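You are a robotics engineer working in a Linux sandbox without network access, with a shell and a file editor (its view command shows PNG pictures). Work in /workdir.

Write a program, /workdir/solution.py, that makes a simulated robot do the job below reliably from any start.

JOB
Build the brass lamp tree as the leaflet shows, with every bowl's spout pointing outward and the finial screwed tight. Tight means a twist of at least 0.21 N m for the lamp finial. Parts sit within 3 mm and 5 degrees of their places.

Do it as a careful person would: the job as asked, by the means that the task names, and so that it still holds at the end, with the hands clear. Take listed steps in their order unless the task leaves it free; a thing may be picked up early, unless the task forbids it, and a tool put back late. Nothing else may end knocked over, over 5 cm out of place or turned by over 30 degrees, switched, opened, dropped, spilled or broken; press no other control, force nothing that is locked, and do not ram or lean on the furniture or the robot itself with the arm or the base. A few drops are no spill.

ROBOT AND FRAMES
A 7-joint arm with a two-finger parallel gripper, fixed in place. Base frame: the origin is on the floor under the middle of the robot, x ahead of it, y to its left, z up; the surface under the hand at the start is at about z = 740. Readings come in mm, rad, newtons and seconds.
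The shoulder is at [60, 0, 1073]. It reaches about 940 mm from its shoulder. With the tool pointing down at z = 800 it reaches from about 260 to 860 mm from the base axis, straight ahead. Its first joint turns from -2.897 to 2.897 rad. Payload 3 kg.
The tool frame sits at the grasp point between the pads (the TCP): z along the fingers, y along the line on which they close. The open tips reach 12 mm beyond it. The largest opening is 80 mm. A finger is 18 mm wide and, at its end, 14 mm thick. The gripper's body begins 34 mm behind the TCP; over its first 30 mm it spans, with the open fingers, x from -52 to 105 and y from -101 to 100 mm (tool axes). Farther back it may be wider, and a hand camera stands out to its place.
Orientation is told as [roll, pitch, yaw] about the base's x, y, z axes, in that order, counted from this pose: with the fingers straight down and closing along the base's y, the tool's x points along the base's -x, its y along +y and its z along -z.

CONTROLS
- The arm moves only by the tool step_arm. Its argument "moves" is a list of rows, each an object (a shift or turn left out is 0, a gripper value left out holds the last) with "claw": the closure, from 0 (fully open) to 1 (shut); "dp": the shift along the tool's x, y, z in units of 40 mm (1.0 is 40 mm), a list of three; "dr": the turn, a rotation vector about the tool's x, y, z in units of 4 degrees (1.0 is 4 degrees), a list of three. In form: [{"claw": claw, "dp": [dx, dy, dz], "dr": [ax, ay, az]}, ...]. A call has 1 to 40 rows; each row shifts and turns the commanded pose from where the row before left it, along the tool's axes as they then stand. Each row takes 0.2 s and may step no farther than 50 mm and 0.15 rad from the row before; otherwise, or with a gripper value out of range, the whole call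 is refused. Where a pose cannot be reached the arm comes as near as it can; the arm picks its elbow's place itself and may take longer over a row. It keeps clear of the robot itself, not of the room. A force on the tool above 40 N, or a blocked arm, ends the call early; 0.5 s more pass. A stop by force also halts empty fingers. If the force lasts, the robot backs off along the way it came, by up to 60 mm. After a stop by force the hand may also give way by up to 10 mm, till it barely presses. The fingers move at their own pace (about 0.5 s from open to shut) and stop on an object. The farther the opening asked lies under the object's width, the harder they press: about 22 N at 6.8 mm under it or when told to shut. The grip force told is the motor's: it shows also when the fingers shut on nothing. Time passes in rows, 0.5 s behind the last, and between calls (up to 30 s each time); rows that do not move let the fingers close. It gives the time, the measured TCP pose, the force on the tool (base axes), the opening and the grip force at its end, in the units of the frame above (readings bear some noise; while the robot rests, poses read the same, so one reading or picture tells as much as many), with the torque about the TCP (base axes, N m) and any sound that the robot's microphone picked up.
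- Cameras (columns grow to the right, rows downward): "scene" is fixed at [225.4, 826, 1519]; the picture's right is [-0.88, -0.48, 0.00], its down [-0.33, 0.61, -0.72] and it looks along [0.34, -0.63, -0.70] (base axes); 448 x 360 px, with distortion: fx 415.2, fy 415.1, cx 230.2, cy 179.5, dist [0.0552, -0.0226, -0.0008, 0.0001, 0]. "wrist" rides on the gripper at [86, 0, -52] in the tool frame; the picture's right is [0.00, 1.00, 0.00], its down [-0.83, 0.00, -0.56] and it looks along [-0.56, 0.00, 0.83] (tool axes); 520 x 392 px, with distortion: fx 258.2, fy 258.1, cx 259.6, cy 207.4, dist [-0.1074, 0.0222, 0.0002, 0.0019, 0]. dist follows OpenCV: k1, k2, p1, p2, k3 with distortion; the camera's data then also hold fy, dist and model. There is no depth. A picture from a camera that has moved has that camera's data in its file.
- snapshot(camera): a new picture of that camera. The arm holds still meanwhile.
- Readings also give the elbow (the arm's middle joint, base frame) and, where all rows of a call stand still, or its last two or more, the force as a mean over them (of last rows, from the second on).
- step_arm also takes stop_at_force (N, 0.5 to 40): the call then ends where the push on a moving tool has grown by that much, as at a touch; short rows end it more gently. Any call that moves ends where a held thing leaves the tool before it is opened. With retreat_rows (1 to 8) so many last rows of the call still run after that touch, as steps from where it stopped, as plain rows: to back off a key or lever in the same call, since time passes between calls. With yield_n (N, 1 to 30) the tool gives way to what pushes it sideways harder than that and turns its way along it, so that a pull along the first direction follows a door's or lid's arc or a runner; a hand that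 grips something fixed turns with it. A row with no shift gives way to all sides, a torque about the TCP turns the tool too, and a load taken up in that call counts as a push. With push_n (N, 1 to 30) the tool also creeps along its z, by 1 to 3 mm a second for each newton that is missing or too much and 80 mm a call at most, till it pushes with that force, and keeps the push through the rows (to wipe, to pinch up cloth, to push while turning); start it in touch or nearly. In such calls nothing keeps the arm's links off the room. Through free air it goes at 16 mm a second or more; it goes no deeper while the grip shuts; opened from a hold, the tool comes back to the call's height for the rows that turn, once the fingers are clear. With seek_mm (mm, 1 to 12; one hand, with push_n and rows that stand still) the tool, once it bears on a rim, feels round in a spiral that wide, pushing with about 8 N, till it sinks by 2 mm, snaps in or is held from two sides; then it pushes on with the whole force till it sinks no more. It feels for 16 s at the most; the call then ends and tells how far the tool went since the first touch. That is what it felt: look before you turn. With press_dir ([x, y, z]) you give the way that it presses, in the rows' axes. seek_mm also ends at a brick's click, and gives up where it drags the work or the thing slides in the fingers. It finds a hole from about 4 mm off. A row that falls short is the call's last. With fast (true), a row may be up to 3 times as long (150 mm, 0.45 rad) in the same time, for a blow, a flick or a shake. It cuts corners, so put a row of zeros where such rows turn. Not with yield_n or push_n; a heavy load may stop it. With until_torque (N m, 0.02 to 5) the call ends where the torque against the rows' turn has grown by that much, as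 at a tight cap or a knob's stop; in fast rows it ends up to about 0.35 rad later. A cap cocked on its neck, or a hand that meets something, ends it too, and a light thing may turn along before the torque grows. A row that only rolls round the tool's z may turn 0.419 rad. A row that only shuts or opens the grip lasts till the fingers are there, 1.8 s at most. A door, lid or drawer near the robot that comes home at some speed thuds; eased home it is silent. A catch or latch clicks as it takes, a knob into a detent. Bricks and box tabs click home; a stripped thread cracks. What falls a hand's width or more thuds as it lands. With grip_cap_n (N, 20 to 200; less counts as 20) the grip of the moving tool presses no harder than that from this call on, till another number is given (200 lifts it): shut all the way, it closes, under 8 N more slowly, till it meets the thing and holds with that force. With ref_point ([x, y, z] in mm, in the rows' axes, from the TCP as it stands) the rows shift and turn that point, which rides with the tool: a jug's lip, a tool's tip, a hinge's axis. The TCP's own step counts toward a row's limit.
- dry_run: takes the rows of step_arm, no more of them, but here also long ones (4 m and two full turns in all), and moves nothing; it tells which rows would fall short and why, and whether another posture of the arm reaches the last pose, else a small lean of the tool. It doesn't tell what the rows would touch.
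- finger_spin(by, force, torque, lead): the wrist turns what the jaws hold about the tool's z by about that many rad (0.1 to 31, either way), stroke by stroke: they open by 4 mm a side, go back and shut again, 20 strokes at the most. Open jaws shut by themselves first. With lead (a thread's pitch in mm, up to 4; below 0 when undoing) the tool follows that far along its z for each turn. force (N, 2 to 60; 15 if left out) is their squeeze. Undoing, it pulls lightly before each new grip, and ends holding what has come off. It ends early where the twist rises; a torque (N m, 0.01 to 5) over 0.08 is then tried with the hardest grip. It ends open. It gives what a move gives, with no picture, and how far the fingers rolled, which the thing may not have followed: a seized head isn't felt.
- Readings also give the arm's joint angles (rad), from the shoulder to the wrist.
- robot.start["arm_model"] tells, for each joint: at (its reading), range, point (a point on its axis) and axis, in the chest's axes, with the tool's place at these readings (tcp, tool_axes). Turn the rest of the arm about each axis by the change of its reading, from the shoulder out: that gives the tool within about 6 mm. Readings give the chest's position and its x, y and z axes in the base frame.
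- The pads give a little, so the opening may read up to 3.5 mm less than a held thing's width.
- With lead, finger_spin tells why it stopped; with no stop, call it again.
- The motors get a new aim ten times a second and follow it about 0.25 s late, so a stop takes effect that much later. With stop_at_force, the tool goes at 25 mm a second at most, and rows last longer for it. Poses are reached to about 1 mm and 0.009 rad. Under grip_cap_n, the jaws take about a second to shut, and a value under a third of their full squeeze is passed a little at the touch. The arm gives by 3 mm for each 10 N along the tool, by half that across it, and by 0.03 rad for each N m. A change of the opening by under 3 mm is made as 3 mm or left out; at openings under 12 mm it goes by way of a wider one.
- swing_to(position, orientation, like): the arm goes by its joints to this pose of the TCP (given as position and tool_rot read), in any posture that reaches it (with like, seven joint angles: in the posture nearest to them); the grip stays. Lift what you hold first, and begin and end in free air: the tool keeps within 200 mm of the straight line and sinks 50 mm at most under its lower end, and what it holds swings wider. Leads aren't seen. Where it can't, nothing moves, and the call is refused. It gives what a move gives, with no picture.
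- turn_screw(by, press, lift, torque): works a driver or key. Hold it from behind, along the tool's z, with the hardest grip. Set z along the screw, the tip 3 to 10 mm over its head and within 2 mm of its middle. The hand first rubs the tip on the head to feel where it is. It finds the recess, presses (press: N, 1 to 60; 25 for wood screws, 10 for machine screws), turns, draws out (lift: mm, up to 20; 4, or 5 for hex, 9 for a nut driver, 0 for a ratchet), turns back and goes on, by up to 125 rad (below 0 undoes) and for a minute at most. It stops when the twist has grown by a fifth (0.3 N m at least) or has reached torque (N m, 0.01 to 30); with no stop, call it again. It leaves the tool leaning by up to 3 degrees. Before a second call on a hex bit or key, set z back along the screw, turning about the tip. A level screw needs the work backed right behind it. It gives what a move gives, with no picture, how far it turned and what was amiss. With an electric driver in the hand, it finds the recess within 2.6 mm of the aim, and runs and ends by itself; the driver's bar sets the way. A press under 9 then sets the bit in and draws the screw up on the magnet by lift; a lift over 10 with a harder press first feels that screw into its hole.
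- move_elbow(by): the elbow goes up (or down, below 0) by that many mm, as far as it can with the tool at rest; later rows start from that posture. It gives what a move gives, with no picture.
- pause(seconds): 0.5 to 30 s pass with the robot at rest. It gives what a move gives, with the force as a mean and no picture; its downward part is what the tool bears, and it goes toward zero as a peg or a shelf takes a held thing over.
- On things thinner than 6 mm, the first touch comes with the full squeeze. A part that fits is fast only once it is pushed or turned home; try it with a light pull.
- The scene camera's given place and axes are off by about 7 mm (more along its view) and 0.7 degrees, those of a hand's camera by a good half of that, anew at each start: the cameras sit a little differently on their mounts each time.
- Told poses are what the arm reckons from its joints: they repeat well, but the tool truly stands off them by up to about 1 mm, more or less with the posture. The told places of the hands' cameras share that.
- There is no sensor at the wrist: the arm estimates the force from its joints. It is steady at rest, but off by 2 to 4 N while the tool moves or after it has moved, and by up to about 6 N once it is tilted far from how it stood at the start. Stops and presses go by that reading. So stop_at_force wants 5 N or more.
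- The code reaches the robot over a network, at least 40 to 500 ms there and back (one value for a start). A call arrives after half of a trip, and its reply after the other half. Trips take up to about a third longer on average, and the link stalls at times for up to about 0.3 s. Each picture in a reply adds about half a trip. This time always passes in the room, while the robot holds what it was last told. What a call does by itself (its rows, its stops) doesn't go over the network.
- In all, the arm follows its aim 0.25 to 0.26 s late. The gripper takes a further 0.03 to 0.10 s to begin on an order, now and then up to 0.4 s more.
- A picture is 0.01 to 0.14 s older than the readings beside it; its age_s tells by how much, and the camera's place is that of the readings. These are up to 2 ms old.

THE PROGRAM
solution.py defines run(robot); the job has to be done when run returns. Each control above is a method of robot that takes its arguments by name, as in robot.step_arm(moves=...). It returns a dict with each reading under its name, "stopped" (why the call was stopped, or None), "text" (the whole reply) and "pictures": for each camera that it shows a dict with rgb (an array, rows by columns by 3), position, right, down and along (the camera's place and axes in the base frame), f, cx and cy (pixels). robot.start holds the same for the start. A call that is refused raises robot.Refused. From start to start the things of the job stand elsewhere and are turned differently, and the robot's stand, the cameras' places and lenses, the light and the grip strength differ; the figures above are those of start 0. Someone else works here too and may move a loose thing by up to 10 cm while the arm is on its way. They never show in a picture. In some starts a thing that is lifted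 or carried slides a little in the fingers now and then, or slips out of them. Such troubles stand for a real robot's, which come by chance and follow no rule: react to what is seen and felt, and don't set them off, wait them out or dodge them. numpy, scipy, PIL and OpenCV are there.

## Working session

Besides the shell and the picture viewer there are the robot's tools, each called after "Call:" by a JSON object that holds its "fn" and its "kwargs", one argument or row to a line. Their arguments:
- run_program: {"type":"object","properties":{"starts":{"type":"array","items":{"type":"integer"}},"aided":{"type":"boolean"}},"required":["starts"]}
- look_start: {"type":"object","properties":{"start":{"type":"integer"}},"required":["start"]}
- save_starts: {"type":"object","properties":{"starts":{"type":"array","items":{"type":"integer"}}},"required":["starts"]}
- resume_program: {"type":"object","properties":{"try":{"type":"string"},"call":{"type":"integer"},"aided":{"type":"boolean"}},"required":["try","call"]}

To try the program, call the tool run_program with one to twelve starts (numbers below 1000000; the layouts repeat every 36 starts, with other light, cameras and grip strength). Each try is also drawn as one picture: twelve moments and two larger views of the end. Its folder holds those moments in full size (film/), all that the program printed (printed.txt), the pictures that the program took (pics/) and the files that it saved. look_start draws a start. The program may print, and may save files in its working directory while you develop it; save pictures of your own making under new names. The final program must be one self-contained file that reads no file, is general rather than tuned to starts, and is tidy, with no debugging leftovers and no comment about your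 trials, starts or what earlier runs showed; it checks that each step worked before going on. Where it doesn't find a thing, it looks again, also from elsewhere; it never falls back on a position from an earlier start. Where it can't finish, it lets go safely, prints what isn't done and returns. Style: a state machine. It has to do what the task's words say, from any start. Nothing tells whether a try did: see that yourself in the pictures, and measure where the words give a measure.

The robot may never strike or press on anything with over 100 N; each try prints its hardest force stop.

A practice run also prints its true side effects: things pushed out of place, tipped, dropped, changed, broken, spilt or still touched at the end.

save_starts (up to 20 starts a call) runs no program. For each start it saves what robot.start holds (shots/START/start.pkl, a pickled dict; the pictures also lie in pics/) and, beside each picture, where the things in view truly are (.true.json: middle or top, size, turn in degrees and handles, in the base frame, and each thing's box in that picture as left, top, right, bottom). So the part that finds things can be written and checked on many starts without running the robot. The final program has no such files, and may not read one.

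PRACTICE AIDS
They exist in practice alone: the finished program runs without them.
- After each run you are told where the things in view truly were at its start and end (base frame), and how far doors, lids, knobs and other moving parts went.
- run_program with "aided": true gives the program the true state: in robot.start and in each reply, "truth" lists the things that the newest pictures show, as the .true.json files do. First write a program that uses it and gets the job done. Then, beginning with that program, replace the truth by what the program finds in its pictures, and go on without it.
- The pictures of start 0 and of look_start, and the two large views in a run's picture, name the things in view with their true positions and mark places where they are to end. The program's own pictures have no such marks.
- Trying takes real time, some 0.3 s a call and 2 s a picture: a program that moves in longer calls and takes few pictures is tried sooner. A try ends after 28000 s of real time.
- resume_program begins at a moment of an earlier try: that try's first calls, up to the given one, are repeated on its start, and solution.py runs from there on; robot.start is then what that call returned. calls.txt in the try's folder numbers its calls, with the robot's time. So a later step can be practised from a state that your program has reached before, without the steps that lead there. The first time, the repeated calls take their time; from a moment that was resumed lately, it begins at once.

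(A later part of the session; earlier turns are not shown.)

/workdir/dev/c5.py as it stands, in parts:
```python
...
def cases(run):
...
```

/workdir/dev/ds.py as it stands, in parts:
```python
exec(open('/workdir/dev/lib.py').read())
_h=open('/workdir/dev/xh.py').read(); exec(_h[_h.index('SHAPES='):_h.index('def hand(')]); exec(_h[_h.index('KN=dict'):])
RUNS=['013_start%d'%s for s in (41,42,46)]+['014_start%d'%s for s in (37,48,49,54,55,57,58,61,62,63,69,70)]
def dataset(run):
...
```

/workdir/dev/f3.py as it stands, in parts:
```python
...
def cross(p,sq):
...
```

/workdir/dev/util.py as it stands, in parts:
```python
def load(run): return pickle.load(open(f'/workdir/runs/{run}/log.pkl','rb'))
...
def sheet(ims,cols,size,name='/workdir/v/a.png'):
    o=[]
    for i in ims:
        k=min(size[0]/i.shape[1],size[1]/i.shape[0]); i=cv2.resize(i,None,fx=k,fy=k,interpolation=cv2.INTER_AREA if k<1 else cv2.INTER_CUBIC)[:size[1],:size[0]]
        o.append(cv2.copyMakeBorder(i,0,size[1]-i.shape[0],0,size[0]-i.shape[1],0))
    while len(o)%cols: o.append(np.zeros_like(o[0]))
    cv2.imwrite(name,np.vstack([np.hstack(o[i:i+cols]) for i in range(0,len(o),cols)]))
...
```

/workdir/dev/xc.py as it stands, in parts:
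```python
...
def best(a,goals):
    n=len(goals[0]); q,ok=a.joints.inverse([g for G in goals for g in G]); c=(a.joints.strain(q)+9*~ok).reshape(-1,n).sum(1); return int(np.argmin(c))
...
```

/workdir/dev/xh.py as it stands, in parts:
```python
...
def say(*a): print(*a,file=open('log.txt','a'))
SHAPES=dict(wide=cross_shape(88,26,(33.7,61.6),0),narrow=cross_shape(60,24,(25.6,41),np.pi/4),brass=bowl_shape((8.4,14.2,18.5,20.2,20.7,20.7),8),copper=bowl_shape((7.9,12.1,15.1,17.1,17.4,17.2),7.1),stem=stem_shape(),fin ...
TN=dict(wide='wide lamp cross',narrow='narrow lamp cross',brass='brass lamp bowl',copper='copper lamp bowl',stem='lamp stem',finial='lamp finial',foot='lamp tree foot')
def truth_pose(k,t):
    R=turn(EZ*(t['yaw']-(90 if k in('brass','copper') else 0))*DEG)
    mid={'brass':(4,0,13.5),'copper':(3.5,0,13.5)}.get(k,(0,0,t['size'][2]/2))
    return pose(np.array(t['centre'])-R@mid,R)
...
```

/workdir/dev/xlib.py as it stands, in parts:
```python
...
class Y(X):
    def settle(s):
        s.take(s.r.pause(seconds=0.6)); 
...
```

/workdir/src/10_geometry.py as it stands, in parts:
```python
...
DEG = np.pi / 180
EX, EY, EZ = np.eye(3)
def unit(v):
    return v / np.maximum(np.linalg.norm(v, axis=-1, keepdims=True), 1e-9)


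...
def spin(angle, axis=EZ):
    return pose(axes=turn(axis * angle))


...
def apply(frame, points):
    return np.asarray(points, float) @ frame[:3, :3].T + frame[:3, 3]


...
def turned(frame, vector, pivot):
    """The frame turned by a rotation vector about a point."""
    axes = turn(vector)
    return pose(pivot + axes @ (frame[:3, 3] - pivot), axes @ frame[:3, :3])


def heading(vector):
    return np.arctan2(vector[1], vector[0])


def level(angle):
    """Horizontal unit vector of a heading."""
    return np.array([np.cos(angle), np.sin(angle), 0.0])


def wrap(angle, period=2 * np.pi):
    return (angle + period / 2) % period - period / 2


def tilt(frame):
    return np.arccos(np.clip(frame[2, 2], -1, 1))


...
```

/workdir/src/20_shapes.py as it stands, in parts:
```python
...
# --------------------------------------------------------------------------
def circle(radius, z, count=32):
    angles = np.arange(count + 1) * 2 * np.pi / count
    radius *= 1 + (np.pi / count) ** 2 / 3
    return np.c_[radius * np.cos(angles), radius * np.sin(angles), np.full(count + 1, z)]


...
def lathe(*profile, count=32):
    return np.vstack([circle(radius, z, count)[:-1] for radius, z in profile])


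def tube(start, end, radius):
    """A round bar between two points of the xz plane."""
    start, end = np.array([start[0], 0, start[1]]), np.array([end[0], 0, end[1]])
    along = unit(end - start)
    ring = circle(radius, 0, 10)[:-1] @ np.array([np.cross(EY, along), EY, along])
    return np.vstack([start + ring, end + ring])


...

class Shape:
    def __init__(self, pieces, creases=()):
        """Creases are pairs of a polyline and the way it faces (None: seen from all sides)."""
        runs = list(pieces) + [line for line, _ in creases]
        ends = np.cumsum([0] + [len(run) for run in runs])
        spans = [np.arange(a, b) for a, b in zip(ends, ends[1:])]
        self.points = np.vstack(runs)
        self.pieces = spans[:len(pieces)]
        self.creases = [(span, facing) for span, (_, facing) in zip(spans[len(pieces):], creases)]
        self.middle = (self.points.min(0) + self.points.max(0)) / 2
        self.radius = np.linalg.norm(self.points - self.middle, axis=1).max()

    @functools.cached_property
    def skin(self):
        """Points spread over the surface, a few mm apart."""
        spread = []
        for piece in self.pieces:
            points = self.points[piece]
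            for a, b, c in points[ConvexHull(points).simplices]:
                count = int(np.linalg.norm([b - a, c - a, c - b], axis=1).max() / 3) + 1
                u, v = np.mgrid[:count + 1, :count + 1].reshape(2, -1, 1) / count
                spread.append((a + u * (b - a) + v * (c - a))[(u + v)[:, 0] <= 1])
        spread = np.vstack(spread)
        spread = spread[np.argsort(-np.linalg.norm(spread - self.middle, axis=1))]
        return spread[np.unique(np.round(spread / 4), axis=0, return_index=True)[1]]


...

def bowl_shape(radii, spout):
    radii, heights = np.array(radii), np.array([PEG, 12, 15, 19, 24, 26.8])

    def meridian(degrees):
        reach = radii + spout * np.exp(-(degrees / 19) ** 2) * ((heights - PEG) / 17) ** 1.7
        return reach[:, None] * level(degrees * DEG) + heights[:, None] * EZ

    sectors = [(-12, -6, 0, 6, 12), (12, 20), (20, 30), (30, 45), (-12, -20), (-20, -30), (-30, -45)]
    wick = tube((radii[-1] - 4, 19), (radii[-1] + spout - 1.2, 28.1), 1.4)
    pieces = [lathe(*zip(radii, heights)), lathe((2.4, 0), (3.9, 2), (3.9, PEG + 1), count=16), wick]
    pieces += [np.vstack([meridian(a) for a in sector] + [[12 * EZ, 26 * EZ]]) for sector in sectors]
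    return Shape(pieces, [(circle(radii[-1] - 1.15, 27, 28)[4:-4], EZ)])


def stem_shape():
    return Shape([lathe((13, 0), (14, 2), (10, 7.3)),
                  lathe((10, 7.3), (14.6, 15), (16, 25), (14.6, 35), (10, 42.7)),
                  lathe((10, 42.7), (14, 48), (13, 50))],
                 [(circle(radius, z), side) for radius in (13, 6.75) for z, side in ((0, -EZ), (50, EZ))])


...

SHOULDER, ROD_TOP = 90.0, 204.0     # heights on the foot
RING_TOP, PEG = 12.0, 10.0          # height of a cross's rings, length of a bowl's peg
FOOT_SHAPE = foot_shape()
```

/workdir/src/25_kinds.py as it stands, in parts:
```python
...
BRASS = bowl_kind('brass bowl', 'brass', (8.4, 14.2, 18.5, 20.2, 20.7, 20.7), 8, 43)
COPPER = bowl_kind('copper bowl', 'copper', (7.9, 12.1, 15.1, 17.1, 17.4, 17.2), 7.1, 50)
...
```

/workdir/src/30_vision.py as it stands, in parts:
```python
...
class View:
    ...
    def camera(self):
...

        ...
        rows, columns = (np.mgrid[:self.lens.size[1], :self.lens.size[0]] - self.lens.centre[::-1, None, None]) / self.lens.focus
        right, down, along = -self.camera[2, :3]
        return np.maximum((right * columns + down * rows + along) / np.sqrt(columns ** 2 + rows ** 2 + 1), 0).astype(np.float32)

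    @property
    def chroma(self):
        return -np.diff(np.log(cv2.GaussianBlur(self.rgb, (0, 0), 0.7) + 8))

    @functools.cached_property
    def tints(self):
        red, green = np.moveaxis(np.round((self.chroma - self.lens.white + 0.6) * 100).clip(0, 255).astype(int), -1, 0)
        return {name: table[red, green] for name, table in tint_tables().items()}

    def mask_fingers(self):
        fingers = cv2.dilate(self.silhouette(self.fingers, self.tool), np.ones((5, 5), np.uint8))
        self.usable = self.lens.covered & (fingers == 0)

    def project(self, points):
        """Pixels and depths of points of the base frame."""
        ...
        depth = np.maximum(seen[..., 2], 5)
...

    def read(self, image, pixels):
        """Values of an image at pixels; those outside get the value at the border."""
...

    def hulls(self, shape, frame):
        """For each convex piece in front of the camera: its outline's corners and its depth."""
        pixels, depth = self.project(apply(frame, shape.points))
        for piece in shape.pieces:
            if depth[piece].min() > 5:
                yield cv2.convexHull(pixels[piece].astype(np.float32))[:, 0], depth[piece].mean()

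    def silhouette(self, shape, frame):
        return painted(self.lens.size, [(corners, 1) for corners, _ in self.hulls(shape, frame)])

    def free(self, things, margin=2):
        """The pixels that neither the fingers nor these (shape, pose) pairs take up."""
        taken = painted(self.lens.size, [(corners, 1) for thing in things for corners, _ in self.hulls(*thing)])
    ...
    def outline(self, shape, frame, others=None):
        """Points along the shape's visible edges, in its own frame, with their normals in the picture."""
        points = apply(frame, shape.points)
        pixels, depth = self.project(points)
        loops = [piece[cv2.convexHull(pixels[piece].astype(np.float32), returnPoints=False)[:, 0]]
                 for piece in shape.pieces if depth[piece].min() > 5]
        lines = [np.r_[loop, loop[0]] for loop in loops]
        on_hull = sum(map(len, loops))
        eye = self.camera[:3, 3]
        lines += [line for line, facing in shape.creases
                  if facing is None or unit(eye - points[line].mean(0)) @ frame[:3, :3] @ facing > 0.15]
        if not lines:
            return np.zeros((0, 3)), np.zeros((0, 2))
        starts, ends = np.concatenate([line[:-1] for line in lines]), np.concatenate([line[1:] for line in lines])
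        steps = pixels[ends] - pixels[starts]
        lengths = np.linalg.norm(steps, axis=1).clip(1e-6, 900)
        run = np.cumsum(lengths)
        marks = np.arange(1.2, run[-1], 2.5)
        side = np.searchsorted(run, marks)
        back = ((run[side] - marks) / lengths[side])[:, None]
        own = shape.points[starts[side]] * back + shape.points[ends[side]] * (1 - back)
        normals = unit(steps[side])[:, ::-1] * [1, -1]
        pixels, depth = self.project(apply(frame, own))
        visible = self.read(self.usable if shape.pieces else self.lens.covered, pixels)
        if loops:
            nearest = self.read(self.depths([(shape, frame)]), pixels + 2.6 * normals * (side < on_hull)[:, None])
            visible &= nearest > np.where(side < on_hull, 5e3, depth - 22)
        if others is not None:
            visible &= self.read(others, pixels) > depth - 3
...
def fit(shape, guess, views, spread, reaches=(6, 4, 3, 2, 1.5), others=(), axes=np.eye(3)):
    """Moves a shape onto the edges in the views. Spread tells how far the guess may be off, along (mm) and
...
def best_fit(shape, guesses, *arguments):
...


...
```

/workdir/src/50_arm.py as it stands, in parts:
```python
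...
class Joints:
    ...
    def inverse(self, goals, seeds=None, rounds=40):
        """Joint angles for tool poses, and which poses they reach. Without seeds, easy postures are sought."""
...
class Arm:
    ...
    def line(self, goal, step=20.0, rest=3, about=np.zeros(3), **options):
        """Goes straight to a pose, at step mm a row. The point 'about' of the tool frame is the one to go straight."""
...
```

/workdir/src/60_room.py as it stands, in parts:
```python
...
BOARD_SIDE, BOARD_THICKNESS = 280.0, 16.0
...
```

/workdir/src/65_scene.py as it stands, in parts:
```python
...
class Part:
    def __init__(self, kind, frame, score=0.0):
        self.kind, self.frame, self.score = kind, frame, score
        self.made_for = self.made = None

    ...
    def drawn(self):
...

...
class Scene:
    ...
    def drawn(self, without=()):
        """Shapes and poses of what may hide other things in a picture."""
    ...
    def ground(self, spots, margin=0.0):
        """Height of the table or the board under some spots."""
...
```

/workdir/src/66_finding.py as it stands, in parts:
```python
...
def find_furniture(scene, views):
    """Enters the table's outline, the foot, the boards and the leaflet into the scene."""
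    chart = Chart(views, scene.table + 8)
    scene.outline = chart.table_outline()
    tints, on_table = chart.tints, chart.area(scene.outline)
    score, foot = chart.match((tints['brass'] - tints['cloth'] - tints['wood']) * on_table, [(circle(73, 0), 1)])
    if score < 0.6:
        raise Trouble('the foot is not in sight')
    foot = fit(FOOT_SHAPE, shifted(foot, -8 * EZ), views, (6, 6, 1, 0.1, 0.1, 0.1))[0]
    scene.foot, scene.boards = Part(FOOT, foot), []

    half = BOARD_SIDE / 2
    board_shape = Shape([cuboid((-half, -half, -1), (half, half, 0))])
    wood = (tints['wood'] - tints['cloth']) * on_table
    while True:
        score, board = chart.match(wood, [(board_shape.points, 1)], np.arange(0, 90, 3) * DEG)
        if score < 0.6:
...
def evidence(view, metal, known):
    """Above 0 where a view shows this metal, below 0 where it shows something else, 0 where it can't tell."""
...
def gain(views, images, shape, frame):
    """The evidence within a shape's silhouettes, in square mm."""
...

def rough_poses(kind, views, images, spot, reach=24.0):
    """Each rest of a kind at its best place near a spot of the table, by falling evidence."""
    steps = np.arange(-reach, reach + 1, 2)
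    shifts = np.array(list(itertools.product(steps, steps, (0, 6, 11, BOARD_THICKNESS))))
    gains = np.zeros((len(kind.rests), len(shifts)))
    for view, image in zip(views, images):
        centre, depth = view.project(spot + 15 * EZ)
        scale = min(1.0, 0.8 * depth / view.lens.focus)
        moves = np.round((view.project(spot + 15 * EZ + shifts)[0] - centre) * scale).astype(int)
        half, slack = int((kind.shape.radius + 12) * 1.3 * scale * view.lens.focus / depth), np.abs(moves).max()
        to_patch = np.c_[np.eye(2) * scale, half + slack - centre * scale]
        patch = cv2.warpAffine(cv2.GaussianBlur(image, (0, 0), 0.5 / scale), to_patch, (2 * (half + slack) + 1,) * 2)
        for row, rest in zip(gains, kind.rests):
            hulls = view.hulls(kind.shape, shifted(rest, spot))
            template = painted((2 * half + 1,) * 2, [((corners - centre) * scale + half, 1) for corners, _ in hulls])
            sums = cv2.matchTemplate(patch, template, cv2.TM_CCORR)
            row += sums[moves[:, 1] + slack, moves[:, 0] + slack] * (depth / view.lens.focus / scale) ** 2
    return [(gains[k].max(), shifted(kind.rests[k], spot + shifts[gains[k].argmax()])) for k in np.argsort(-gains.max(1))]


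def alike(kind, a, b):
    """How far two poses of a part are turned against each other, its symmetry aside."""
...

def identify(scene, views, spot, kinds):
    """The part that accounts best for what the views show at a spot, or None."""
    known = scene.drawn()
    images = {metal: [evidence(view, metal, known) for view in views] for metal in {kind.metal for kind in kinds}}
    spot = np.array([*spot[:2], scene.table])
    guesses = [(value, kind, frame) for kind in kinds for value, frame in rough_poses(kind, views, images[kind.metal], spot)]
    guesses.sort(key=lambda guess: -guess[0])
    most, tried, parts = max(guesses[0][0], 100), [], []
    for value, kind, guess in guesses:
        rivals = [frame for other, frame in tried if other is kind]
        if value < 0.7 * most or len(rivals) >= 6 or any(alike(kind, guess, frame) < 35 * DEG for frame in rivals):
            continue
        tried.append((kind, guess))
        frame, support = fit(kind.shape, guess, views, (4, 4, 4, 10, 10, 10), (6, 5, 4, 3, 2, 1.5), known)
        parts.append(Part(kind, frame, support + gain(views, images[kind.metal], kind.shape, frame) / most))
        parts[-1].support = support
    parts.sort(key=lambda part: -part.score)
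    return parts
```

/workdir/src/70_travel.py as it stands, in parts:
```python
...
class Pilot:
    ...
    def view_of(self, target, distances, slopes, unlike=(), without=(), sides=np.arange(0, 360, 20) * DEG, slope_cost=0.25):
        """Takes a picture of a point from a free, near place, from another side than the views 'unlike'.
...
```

View /workdir/v/a.png

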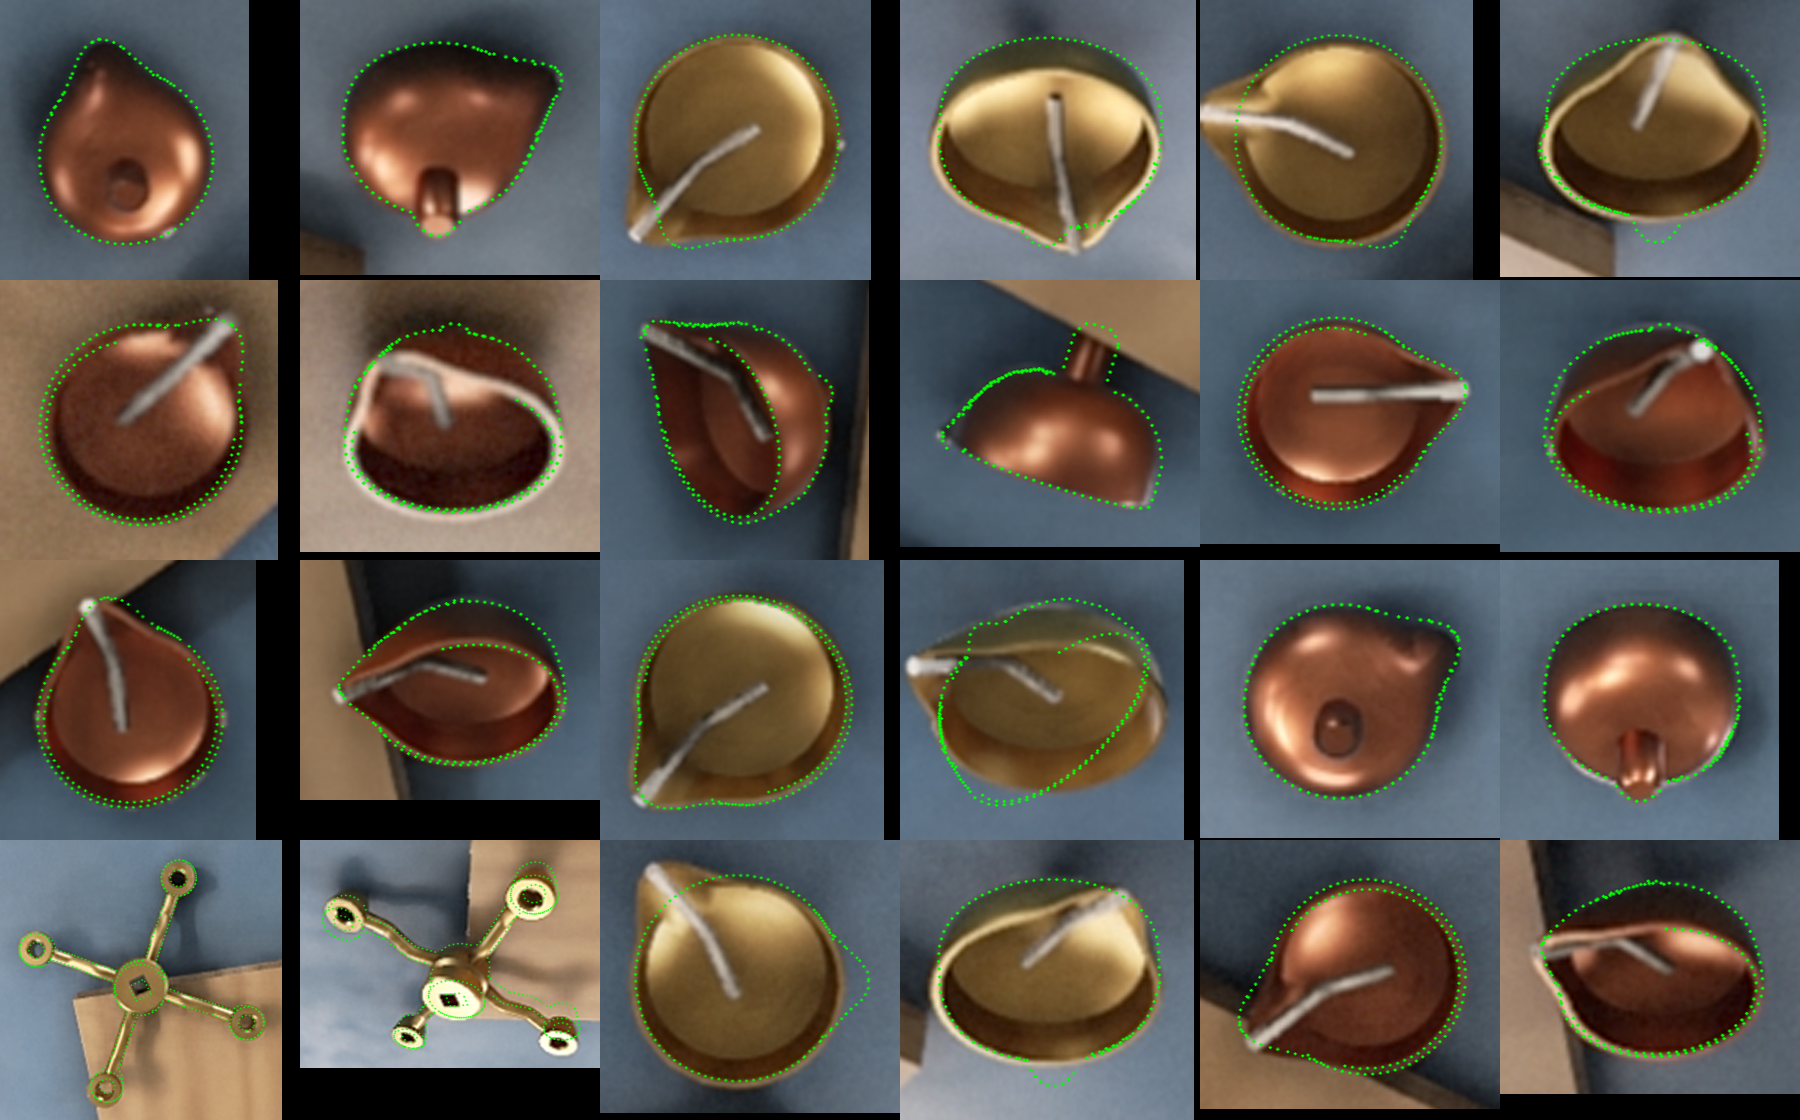

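```bash
cd /workdir; cat > dev/c7.py <<'E'
exec(open('/workdir/dev/c5.py').read().rsplit("if __name__",1)[0])
R=sum([pickle.load(open('/tmp/id%d.pkl'%k,'rb')) for k in (0,1)],[]); C=[]
for run in RUNS:
    for i,V,kind,t,sc in cases(run):
        if kind in (BRASS,COPPER) and t['tilt']==0:
            f=truth_pose('brass' if kind is BRASS else 'copper',t); f,s=fit(kind.shape,f,V,(2,2,1,.3,.3,.4)); C.append((run,i,kind.name,f))
pickle.dump(C,open('/workdir/dev/upright.pkl','wb'))
ims=[]
for kind in (BRASS,COPPER):
    X,Z=np.meshgrid(np.arange(-25,35,.125),np.arange(38,-2,-.125)); G=np.stack([X,0*X,Z],-1); S=0; W=0
    X2,Y2=np.meshgrid(np.arange(-25,35,.125),np.arange(25,-25,-.125)); G2=np.stack([X2,Y2,0*X2+27],-1); S2=0;W2=0
    for run,i,kn,f in C:
        if kn!=kind.name: continue
        L,lens,T=dataset(run)
        for e in L[i:i+2]:
            v=view_of(lens,e); d=unit(apply(inverse(f),v.camera[:3,3])-[0,0,20]); w=d[1]**2*(abs(d[1])>.35)
            S=S+w*cv2.remap(v.rgb,v.project(apply(f,G))[0].astype(np.float32),None,cv2.INTER_CUBIC); W+=w
            w=d[2]>.9; S2=S2+w*cv2.remap(v.rgb,v.project(apply(f,G2))[0].astype(np.float32),None,cv2.INTER_CUBIC); W2+=w
    for k,im in enumerate((S/W,S2/W2)):
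        im=(255*(im.clip(0,255)[:,:,::-1]/200)**.9).clip(0,255).astype(np.uint8).copy()
        for x in range(-20,35,10):
            for z in ((0,10,20,30) if k==0 else (-20,-10,0,10,20)): cv2.drawMarker(im,(int((x+25)*8),int(((38 if k==0 else 25)-z)*8)),(0,255,0),0,7)
        if k:
            for p in kind.shape.points[kind.shape.points[:,2]>26.5]: cv2.circle(im,(int((p[0]+25)*8),int((25-p[1])*8)),1,(255,0,255),-1)
        ims.append(im)
sheet(ims,2,(720,600))
E
python dev/c7.py
```

```text
(no output)
```

View /workdir/v/a.png

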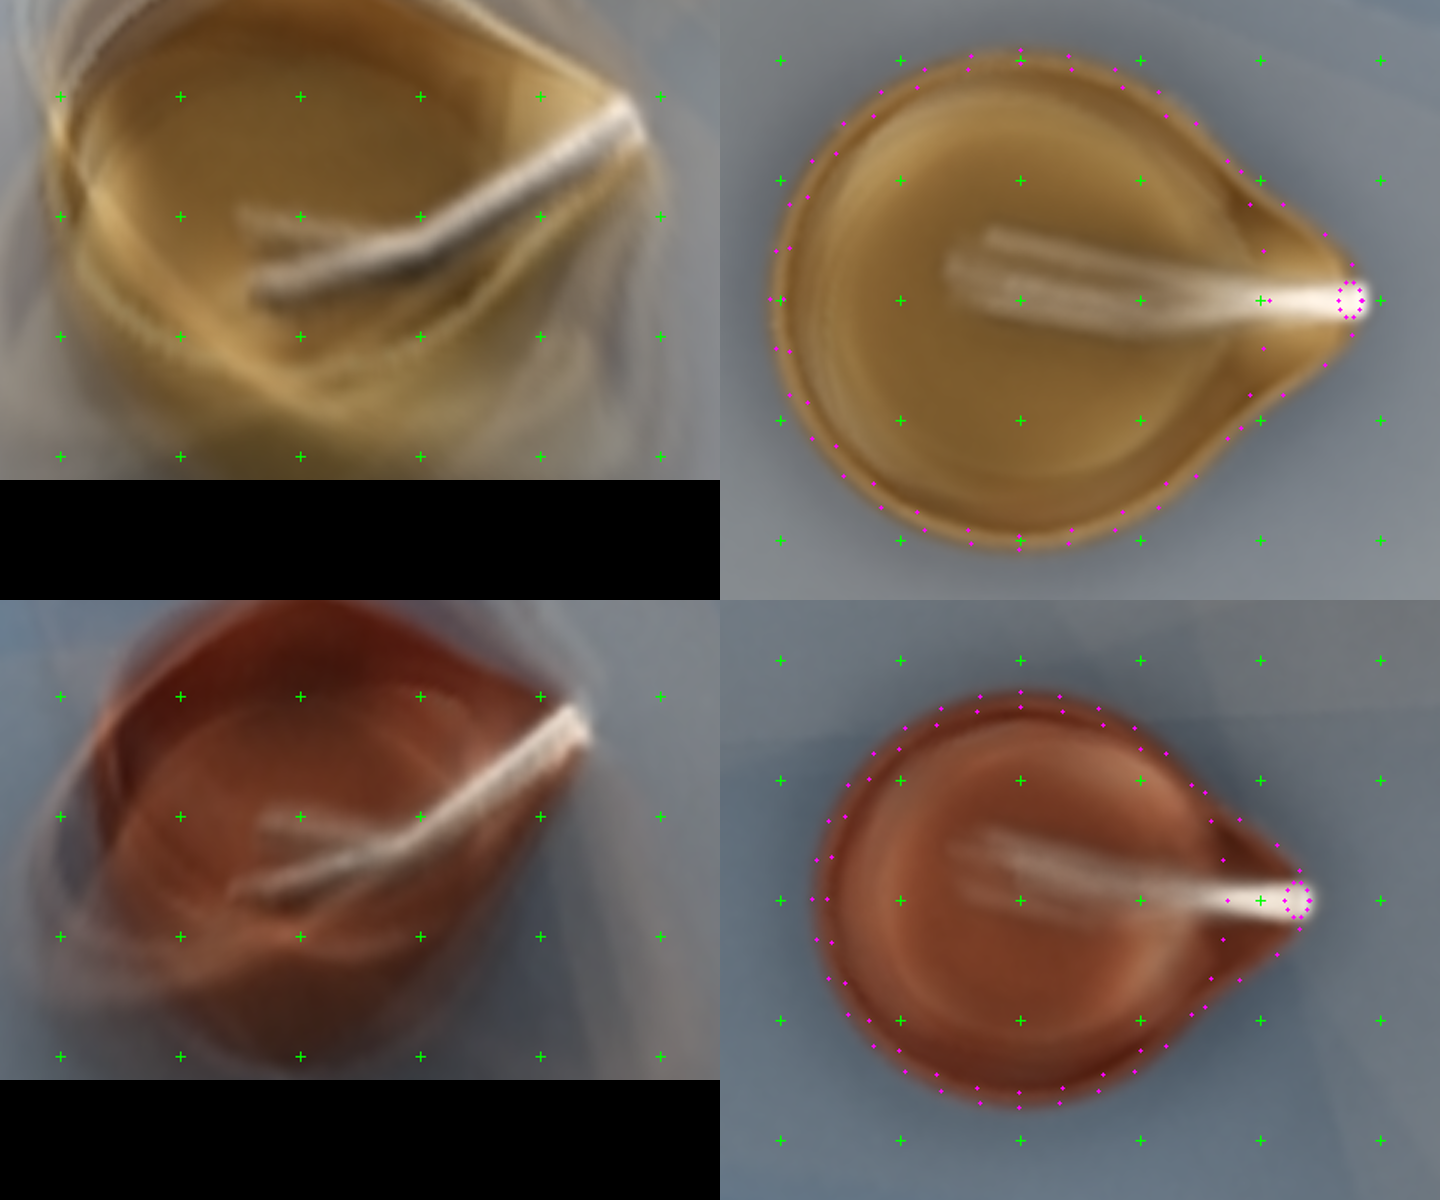

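```bash
cd /workdir; cat > dev/c8.py <<'E'
exec(open('/workdir/dev/c5.py').read().rsplit("if __name__",1)[0])
from scipy.optimize import minimize
C=pickle.load(open('/workdir/dev/upright.pkl','rb'))
for kind,x0 in ((BRASS,[-3.5,3,17,10,0,18,27,0,28]),(COPPER,[-3,2.5,17,8.5,0,17.8,22.6,0,27.8])):
    D=[]
    for run,i,kn,f in C:
        if kn!=kind.name: continue
        L,lens,T=dataset(run)
        for e in L[i:i+2]:
            v=view_of(lens,e); D.append((v,f,cv2.GaussianBlur(-v.chroma.sum(-1),(0,0),1.0)))
    x0=np.array(x0,float)
    def cost(x):
        p=x.reshape(3,3).copy(); p[0,0]=x0[0]; p[2,0]=x0[6]; q=np.vstack([np.linspace(p[0],p[1],12),np.linspace(p[1],p[2],14)[:-2]])
        from scipy.ndimage import map_coordinates
        return -np.mean([map_coordinates(im,v.project(apply(f,q))[0].T[::-1],order=1).mean() for v,f,im in D])
    r=minimize(cost,x0,method='Powell',options=dict(xtol=.02,ftol=1e-5)); print(kind.name,r.x.round(2),r.fun,cost(x0))
E
python dev/c8.py
```

```text
brass bowl [-3.5   2.64 16.54 12.63 -0.24 18.3  27.   -0.04 28.1 ] 0.24191087 0.2522345
copper bowl [-3.    2.66 16.38  9.88  0.01 18.06 22.6   0.01 28.14] 0.27132258 0.2784904
```

```bash
cd /workdir; python - <<'E'
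p='src/20_shapes.py'; s=open(p).read()
a=s.index('class Shape:'); b=s.index('    @functools.cached_property\n    def skin')
s=s[:a]+'''class Shape:
    def __init__(self, pieces, creases=()):
        """Creases are pairs of a polyline and the way it faces (None: seen from all sides)."""
        self.points, self.creases = np.vstack(pieces or [line for line, _ in creases]), creases
        ends = np.cumsum([0] + [len(piece) for piece in pieces])
        self.pieces = [np.arange(a, b) for a, b in zip(ends, ends[1:])]
        self.middle = (self.points.min(0) + self.points.max(0)) / 2
        self.radius = np.linalg.norm(self.points - self.middle, axis=1).max()

    def marks(self, eye):
        """The lines that show within the outline, seen from a point of the shape's frame."""
        return [line for line, facing in self.creases if facing is None or unit(eye - line.mean(0)) @ facing > 0.15]

'''+s[b:]
a=s.index('def bowl_shape'); b=s.index('def stem_shape')
s=s[:a]+'''class BowlShape(Shape):
    """The origin is the tip of the peg, and the spout points along x."""
    HEIGHTS = np.array([10, 12, 15, 19, 24, 26.8])
    WICK_RADIUS = 1.35

    def __init__(self, radii, spout):
        self.radii, self.spout, rim = np.array(radii), spout, radii[-1]
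        start, knee, tip = (-3.3, 2.7, 16.5), (0.52 * rim, 0, 17.7), (rim + spout - 1.3, 0, 28.2)
        self.wick = [np.linspace(start, knee, 9), np.linspace(knee, tip, 11)[:-1]]
        sectors = [(-12, -6, 0, 6, 12), (12, 20), (20, 30), (30, 45), (-12, -20), (-20, -30), (-30, -45)]
        pieces = [lathe(*zip(radii, self.HEIGHTS)), lathe((2.4, 0), (3.9, 2), (3.9, PEG + 1), count=16),
                  tube(self.wick[1][6, ::2], tip[::2], self.WICK_RADIUS)]
        pieces += [np.vstack([self.meridian(a * DEG) for a in sector] + [[12 * EZ, 26 * EZ]]) for sector in sectors]
        self.lip = np.array([self.meridian(a * DEG)[-1] for a in range(12, 349, 8)])
        super().__init__(pieces, [(circle(rim - 1.15, 27, 28)[4:-4], EZ)])

    def meridian(self, angle):
        bulge = self.spout * np.exp(-(wrap(angle) / (19 * DEG)) ** 2) * ((self.HEIGHTS - PEG) / 17) ** 1.7
        return (self.radii + bulge)[:, None] * level(angle) + self.HEIGHTS[:, None] * EZ

    def marks(self, eye):
        lines = super().marks(eye)
        if lines:
            near = unit(self.lip * [1, 1, 0]) @ unit(eye - 27 * EZ) > 0.3
            lines += [pair for pair, both in zip(np.stack([self.lip[:-1], self.lip[1:]], 1), near[:-1] & near[1:]) if both]
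            for run in self.wick:
                rays = eye - run
                at_rim = run + rays * (27 - run[:, 2:]) / rays[:, 2:]
                room = self.radii[-1] - 2 + self.spout * np.exp(-(heading(at_rim.T) / (19 * DEG)) ** 2)
                aside = unit(np.cross(run[-1] - run[0], rays[0])) * self.WICK_RADIUS
                shown = run[np.linalg.norm(at_rim[:, :2], axis=1) < room]
                lines += [shown + aside, shown - aside] if len(shown) > 1 else []
        return lines


'''+s[b:]
s=s.replace('''SHOULDER, ROD_TOP = 90.0, 204.0     # heights on the foot
RING_TOP, PEG = 12.0, 10.0          # height of a cross's rings, length of a bowl's peg
FOOT_SHAPE''','FOOT_SHAPE')
s=s.replace('''def circle(radius''','''SHOULDER, ROD_TOP = 90.0, 204.0     # heights on the foot
RING_TOP, PEG = 12.0, 10.0          # height of a cross's rings, length of a bowl's peg


def circle(radius''',1)
open(p,'w').write(s)
p='src/25_kinds.py'; s=open(p).read(); s=s.replace('bowl_shape(','BowlShape('); open(p,'w').write(s)
p='dev/xh.py'; s=open(p).read(); s=s.replace('bowl_shape(','BowlShape('); open(p,'w').write(s)
p='src/30_vision.py'; s=open(p).read()
a=s.index('        points = apply(frame, shape.points)\n        pixels, depth = self.project(points)\n        loops'); b=s.index('        lengths = np.linalg.norm(steps')
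s=s[:a]+'''        pixels, depth = self.project(apply(frame, shape.points))
        loops = [piece[cv2.convexHull(pixels[piece].astype(np.float32), returnPoints=False)[:, 0]]
                 for piece in shape.pieces if depth[piece].min() > 5]
        on_hull = sum(map(len, loops))
        lines = [shape.points[np.r_[loop, loop[0]]] for loop in loops] + shape.marks(apply(inverse(frame), self.camera[:3, 3]))
        if not lines:
            return np.zeros((0, 3)), np.zeros((0, 2))
        starts, ends = np.concatenate([line[:-1] for line in lines]), np.concatenate([line[1:] for line in lines])
        steps = self.project(apply(frame, ends))[0] - self.project(apply(frame, starts))[0]
'''+s[b:]
s=s.replace("own = shape.points[starts[side]] * back + shape.points[ends[side]] * (1 - back)","own = starts[side] * back + ends[side] * (1 - back)")
s=s.replace("marks = np.arange(1.2, run[-1], 2.5)","stops = np.arange(1.2, run[-1], 2.5)").replace("np.searchsorted(run, marks)","np.searchsorted(run, stops)").replace("(run[side] - marks)","(run[side] - stops)")
open(p,'w').write(s)

p='src/66_finding.py'; s=open(p).read()
a=s.index('def rough_poses'); b=s.index('    gains = np.zeros')
s=s[:a]+'''def rough_poses(scene, kind, views, images, spot, reach=24.0):
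    """Each rest of a kind at its best place near a spot of the table, by falling evidence."""
    steps = np.arange(-reach, reach + 1, 2)
    shifts = np.array(list(itertools.product(steps, steps, (0, 6, 11, BOARD_THICKNESS))))
    lowest, highest = scene.bearing(spot + shifts, kind)
    shifts = shifts[(lowest - 1 < spot[2] + shifts[:, 2]) & (spot[2] + shifts[:, 2] < highest + 1)]
'''+s[b:]
a=s.index('def identify')
s=s[:a]+'''def settle(scene, kind, guess, views, spread=(4, 4, 4, 10, 10, 10), reaches=(6, 5, 4, 3, 2, 1.5), without=()):
    """Fits a part that rests on something. One that stands all but upright is taken to be upright."""
    known = scene.drawn(without)
    frame, support = fit(kind.shape, guess, views, spread, reaches, known)
    if kind.symmetry == 4 and tilt(frame) > 2 * DEG:
        frame, support = fit(kind.shape, frame, views, spread, (10, 8, *reaches), known)
    if tilt(frame) < 8 * DEG:
        upright = turned(frame, np.cross(frame[:3, 2], EZ), apply(frame, kind.shape.middle))
        upright, also = fit(kind.shape, upright, views, (2, 2, 2, 0.02, 0.02, 5), (3, 2, 1.5), known)
        if also > support - 0.04:
            frame, support = upright, also
    return Part(kind, frame, support)


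def identify(scene, views, spot, kinds):
    """The part that accounts best for what the views show at a spot, or None."""
    images = {metal: [evidence(view, metal, scene.drawn()) for view in views] for metal in {kind.metal for kind in kinds}}
    spot = np.array([*spot[:2], scene.table])
    guesses = [(value, kind, frame) for kind in kinds
               for value, frame in rough_poses(scene, kind, views, images[kind.metal], spot)]
    guesses.sort(key=lambda guess: -guess[0])
    most, tried, parts = max(guesses[0][0], 100), [], []
    for value, kind, guess in guesses:
        rivals = [frame for other, frame in tried if other is kind and abs(tilt(frame) - tilt(guess)) < 0.1]
        if value < 0.7 * most or len(rivals) >= 4 or any(alike(kind, guess, frame) < 30 * DEG for frame in rivals):
            continue
        tried.append((kind, guess))
        part = settle(scene, kind, guess, views)
        lowest, highest = scene.bearing(part.middle, kind)
        afloat = max(kind.lowest(part.frame) - highest, lowest - kind.lowest(part.frame), 2) - 2
        part.score = part.support + gain(views, images[kind.metal], *part.drawn) / most - afloat / 30
        parts.append(part)
    parts.sort(key=lambda part: -part.score)
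    return parts


'''
open(p,'w').write(s)
p='src/65_scene.py'; s=open(p).read()
s=s.replace('''score=0.0):
        self.kind, self.frame, self.score = kind, frame, score''','''support=0.0):
        self.kind, self.frame, self.support = kind, frame, support''')
s=s.rstrip()+'''

    def bearing(self, spots, kind):
        """The least and the greatest height at which a part at these spots may have its lowest point."""
        reach = kind.shape.radius
        sunk = PEG if kind.symmetry == 1 else 0
        return np.maximum(self.ground(spots, -reach) - sunk, self.table), self.ground(spots, reach / 3)


'''
open(p,'w').write(s)
E
export OMP_NUM_THREADS=1; time (python dev/c5.py 0 & python dev/c5.py 1; wait); python dev/c6.py 1
```

```text
ok  014_start61 22 copper bowl 50 -> copper bowl [-0.1  0.5 -0. ] -1.6 -0.5 sup 0.49 margin 0.05
ok  013_start42 18 copper bowl 180 -> copper bowl [-0.8  0.4 -0.1] -1.4 3.4 sup 0.73 margin 0.05
BAD 014_start37 12 brass bowl 0 -> brass bowl [-0.4  0.2  0.4] 0.0 6.9 sup 0.50 margin 0.12
BAD 014_start37 26 copper bowl 50 -> copper bowl [-2.3  1.5  2.5] -0.2 57.9 sup 0.53 margin 0.02
BAD 014_start49 20 copper bowl 0 -> copper bowl [-0.5 -0.3  0.7] 0.0 7.1 sup 0.63 margin 0.21
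BAD 014_start55 22 copper bowl 0 -> copper bowl [ 0.7 -0.3  0.3] 0.0 -6.3 sup 0.54 margin 0.21
('brass bowl', 0) 23 med [0.61 0.   0.46 0.6  0.23 1.45] max [2.4 1.8 6.9] min [0.48 0.12]
('brass bowl', 45) 5 med [0.97 0.85 1.09 0.59 0.18 1.45] max [1.7 1.8 1.2] min [0.56 0.12]
('brass bowl', 180) 1 med [0.55 0.36 0.45 0.62 0.07 1.32] max [0.6 0.4 0.5] min [0.62 0.07]
('copper bowl', 0) 21 med [0.82 0.   0.52 0.59 0.21 1.1 ] max [2.2 3.5 7.1] min [0.45 0.1 ]
('copper bowl', 45) 8 med [0.55 0.36 0.56 0.56 0.13 1.09] max [ 3.7  1.6 57.9] min [0.49 0.02]
('copper bowl', 180) 4 med [0.6  1.68 1.49 0.63 0.12 1.04] max [0.9 2.4 3.4] min [0.6  0.05]
('finial', 90) 15 med [0.77 0.95 0.   0.55 0.56 1.23] max [2.7 2.  0. ] min [0.43 0.28]
('narrow cross', 0) 15 med [0.78 0.   0.29 0.63 1.72 0.28] max [1.5 0.5 0.8] min [0.52 1.57]
('stem', 0) 8 med [0.56 0.   0.   0.74 0.6  1.48] max [1. 0. 0.] min [0.63 0.46]
('stem', 90) 6 med [0.78 0.05 0.   0.65 0.5  1.39] max [1.1 0.2 0. ] min [0.52 0.43]
('wide cross', 0) 15 med [0.65 0.   0.14 0.6  1.75 0.28] max [2.1 0.5 0.5] min [0.49 1.6 ]
real	1m8.070s
user	2m12.485s
sys	0m1.068s
```

View /workdir/v/a.png

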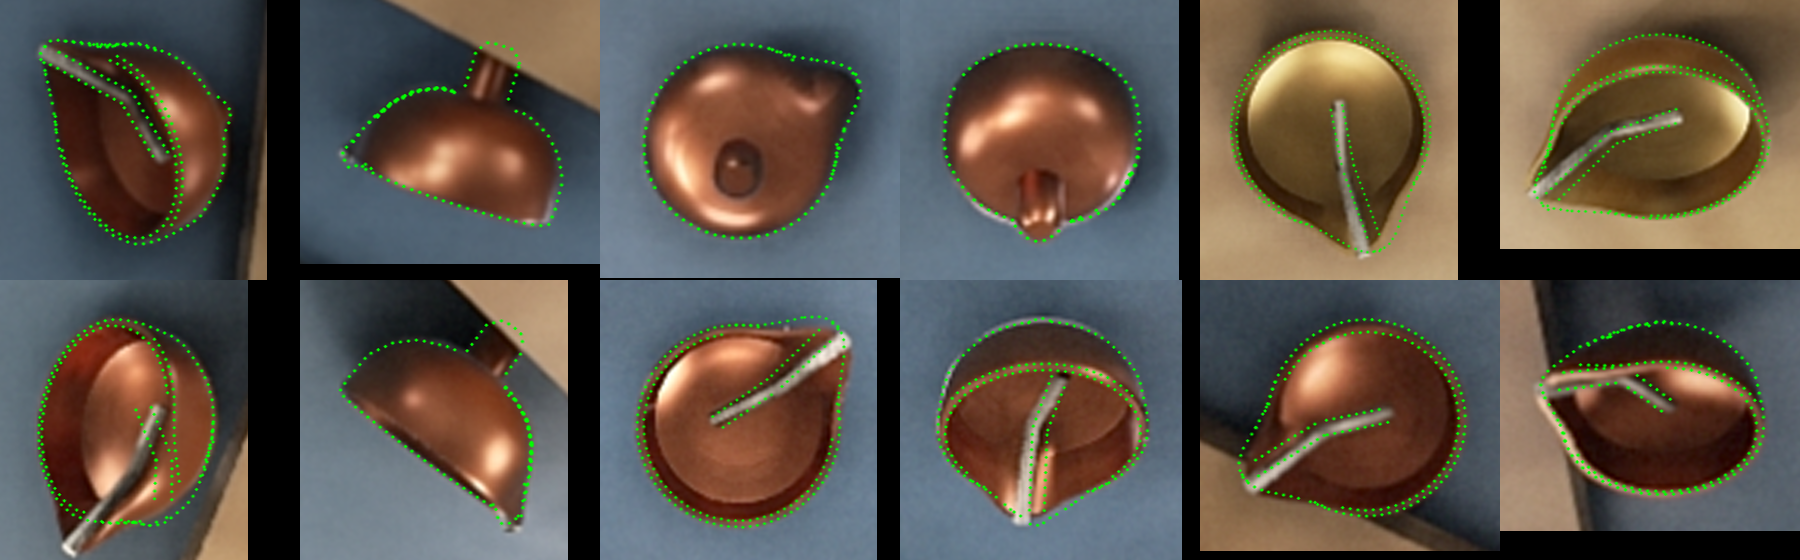

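```bash
cd /workdir; python - <<'E'
p='src/66_finding.py'; s=open(p).read()
a=s.index('def settle(')
s=s[:a]+'''def aim_spout(kind, frame, views, spread, known, within):
    """Tries a fitted bowl at other turns about its axis, up to so many degrees, and fits it again at the best."""
    turns = [frame @ spin(roll * DEG) for roll in range(-within, within + 1, 4)]
    frame = best_fit(kind.shape, turns, views, (0.3, 0.3, 0.3, 0.5, 0.5, 0.5), (2,), known)[0]
    return fit(kind.shape, frame, views, spread, (3, 2, 1.5, 1.5), known)


def settle(scene, kind, guess, views, spread=(4, 4, 4, 10, 10, 10), within=12, without=()):
    """Fits a part that rests on something. One that stands all but upright is taken to be upright."""
    known = scene.drawn(without)
    frame, support = fit(kind.shape, guess, views, spread, (6, 5, 4, 3, 2, 1.5), known)
    if kind.symmetry == 4 and tilt(frame) > 2 * DEG:
        frame, support = fit(kind.shape, frame, views, spread, (10, 8, 6, 4, 3, 2, 1.5), known)
    if kind.symmetry == 1 and within:
        frame, support = aim_spout(kind, frame, views, spread, known, within)
    if tilt(frame) < 8 * DEG:
        upright = turned(frame, np.cross(frame[:3, 2], EZ), apply(frame, kind.shape.middle))
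        upright, also = fit(kind.shape, upright, views, (2, 2, spread[2], 0.02, 0.02, 5), (3, 2, 1.5), known)
        if also > support - 0.04:
            frame, support = upright, also
    return Part(kind, frame, support)


def identify(scene, views, spot, kinds):
    """The part that accounts best for what the views show at a spot, or None."""
    images = {metal: [evidence(view, metal, scene.drawn()) for view in views] for metal in {kind.metal for kind in kinds}}
    spot = np.array([*spot[:2], scene.table])
    guesses = [(value, kind, frame) for kind in kinds
               for value, frame in rough_poses(scene, kind, views, images[kind.metal], spot)]
    guesses.sort(key=lambda guess: -guess[0])
    most, tried = max(guesses[0][0], 300), []
    for value, kind, guess in guesses:
        rivals = [frame for other, frame in tried if other is kind and abs(tilt(frame) - tilt(guess)) < 0.1]
        if value > 0.7 * most and len(rivals) < 4 and all(alike(kind, guess, frame) > 30 * DEG for frame in rivals):
            tried.append((kind, guess))

    def merit(part):
        lowest, highest = scene.bearing(part.middle, part.kind)
        bottom = part.kind.lowest(part.frame)
        afloat = max(bottom - highest, lowest - bottom, 2) - 2
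        return part.support + gain(views, images[part.kind.metal], *part.drawn) / most - afloat / 30

    parts = sorted((settle(scene, kind, guess, views, within=0) for kind, guess in tried), key=merit, reverse=True)
    parts = [settle(scene, part.kind, part.frame, views, within=within) for part, within in zip(parts, (180, 20, 20))]
    for part in parts: part.score = merit(part)
    return sorted(parts, key=merit, reverse=True)


'''
open(p,'w').write(s)
E
export OMP_NUM_THREADS=1; time (python dev/c5.py 0 & python dev/c5.py 1; wait); python dev/c6.py 1
```

```text
ok  014_start54 18 copper bowl 0 -> copper bowl [ 1.7 -0.3 -1.2] 0.0 -1.5 sup 0.45 margin 0.04
ok  014_start61 22 copper bowl 50 -> copper bowl [-0.1  0.5 -0.1] -1.5 -0.6 sup 0.50 margin 0.06
ok  013_start42 18 copper bowl 180 -> copper bowl [-0.9  0.4 -0.2] -1.2 3.7 sup 0.73 margin 0.05
('brass bowl', 0) 23 med [0.61 0.   0.44 0.6  0.26 2.19] max [2.3 2.2 1.3] min [0.51 0.11]
('brass bowl', 45) 5 med [1.   0.86 1.08 0.6  0.22 2.14] max [1.7 1.8 1.2] min [0.56 0.12]
('brass bowl', 180) 1 med [0.56 0.29 0.59 0.61 0.09 1.97] max [0.6 0.3 0.6] min [0.61 0.09]
('copper bowl', 0) 21 med [0.82 0.   0.36 0.61 0.27 1.82] max [2.1 3.6 1.6] min [0.45 0.04]
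('copper bowl', 45) 8 med [0.43 0.71 0.31 0.6  0.18 1.75] max [1.7 1.5 1.7] min [0.5  0.06]
('copper bowl', 180) 4 med [0.66 2.22 1.5  0.64 0.08 1.6 ] max [1.  3.3 3.7] min [0.59 0.05]
('finial', 90) 15 med [0.75 0.98 0.   0.55 0.58 1.25] max [2.9 2.2 0. ] min [0.44 0.27]
('narrow cross', 0) 15 med [0.78 0.   0.29 0.62 1.72 0.33] max [1.5 0.5 0.8] min [0.52 1.57]
('stem', 0) 8 med [0.56 0.   0.   0.74 0.58 1.6 ] max [1. 0. 0.] min [0.63 0.44]
('stem', 90) 6 med [0.78 0.05 0.   0.65 0.49 1.34] max [1.1 0.2 0. ] min [0.52 0.41]
('wide cross', 0) 15 med [0.65 0.   0.14 0.6  1.76 0.34] max [2.1 0.5 0.5] min [0.5 1.6]
real	1m30.140s
user	2m57.757s
sys	0m1.017s
```

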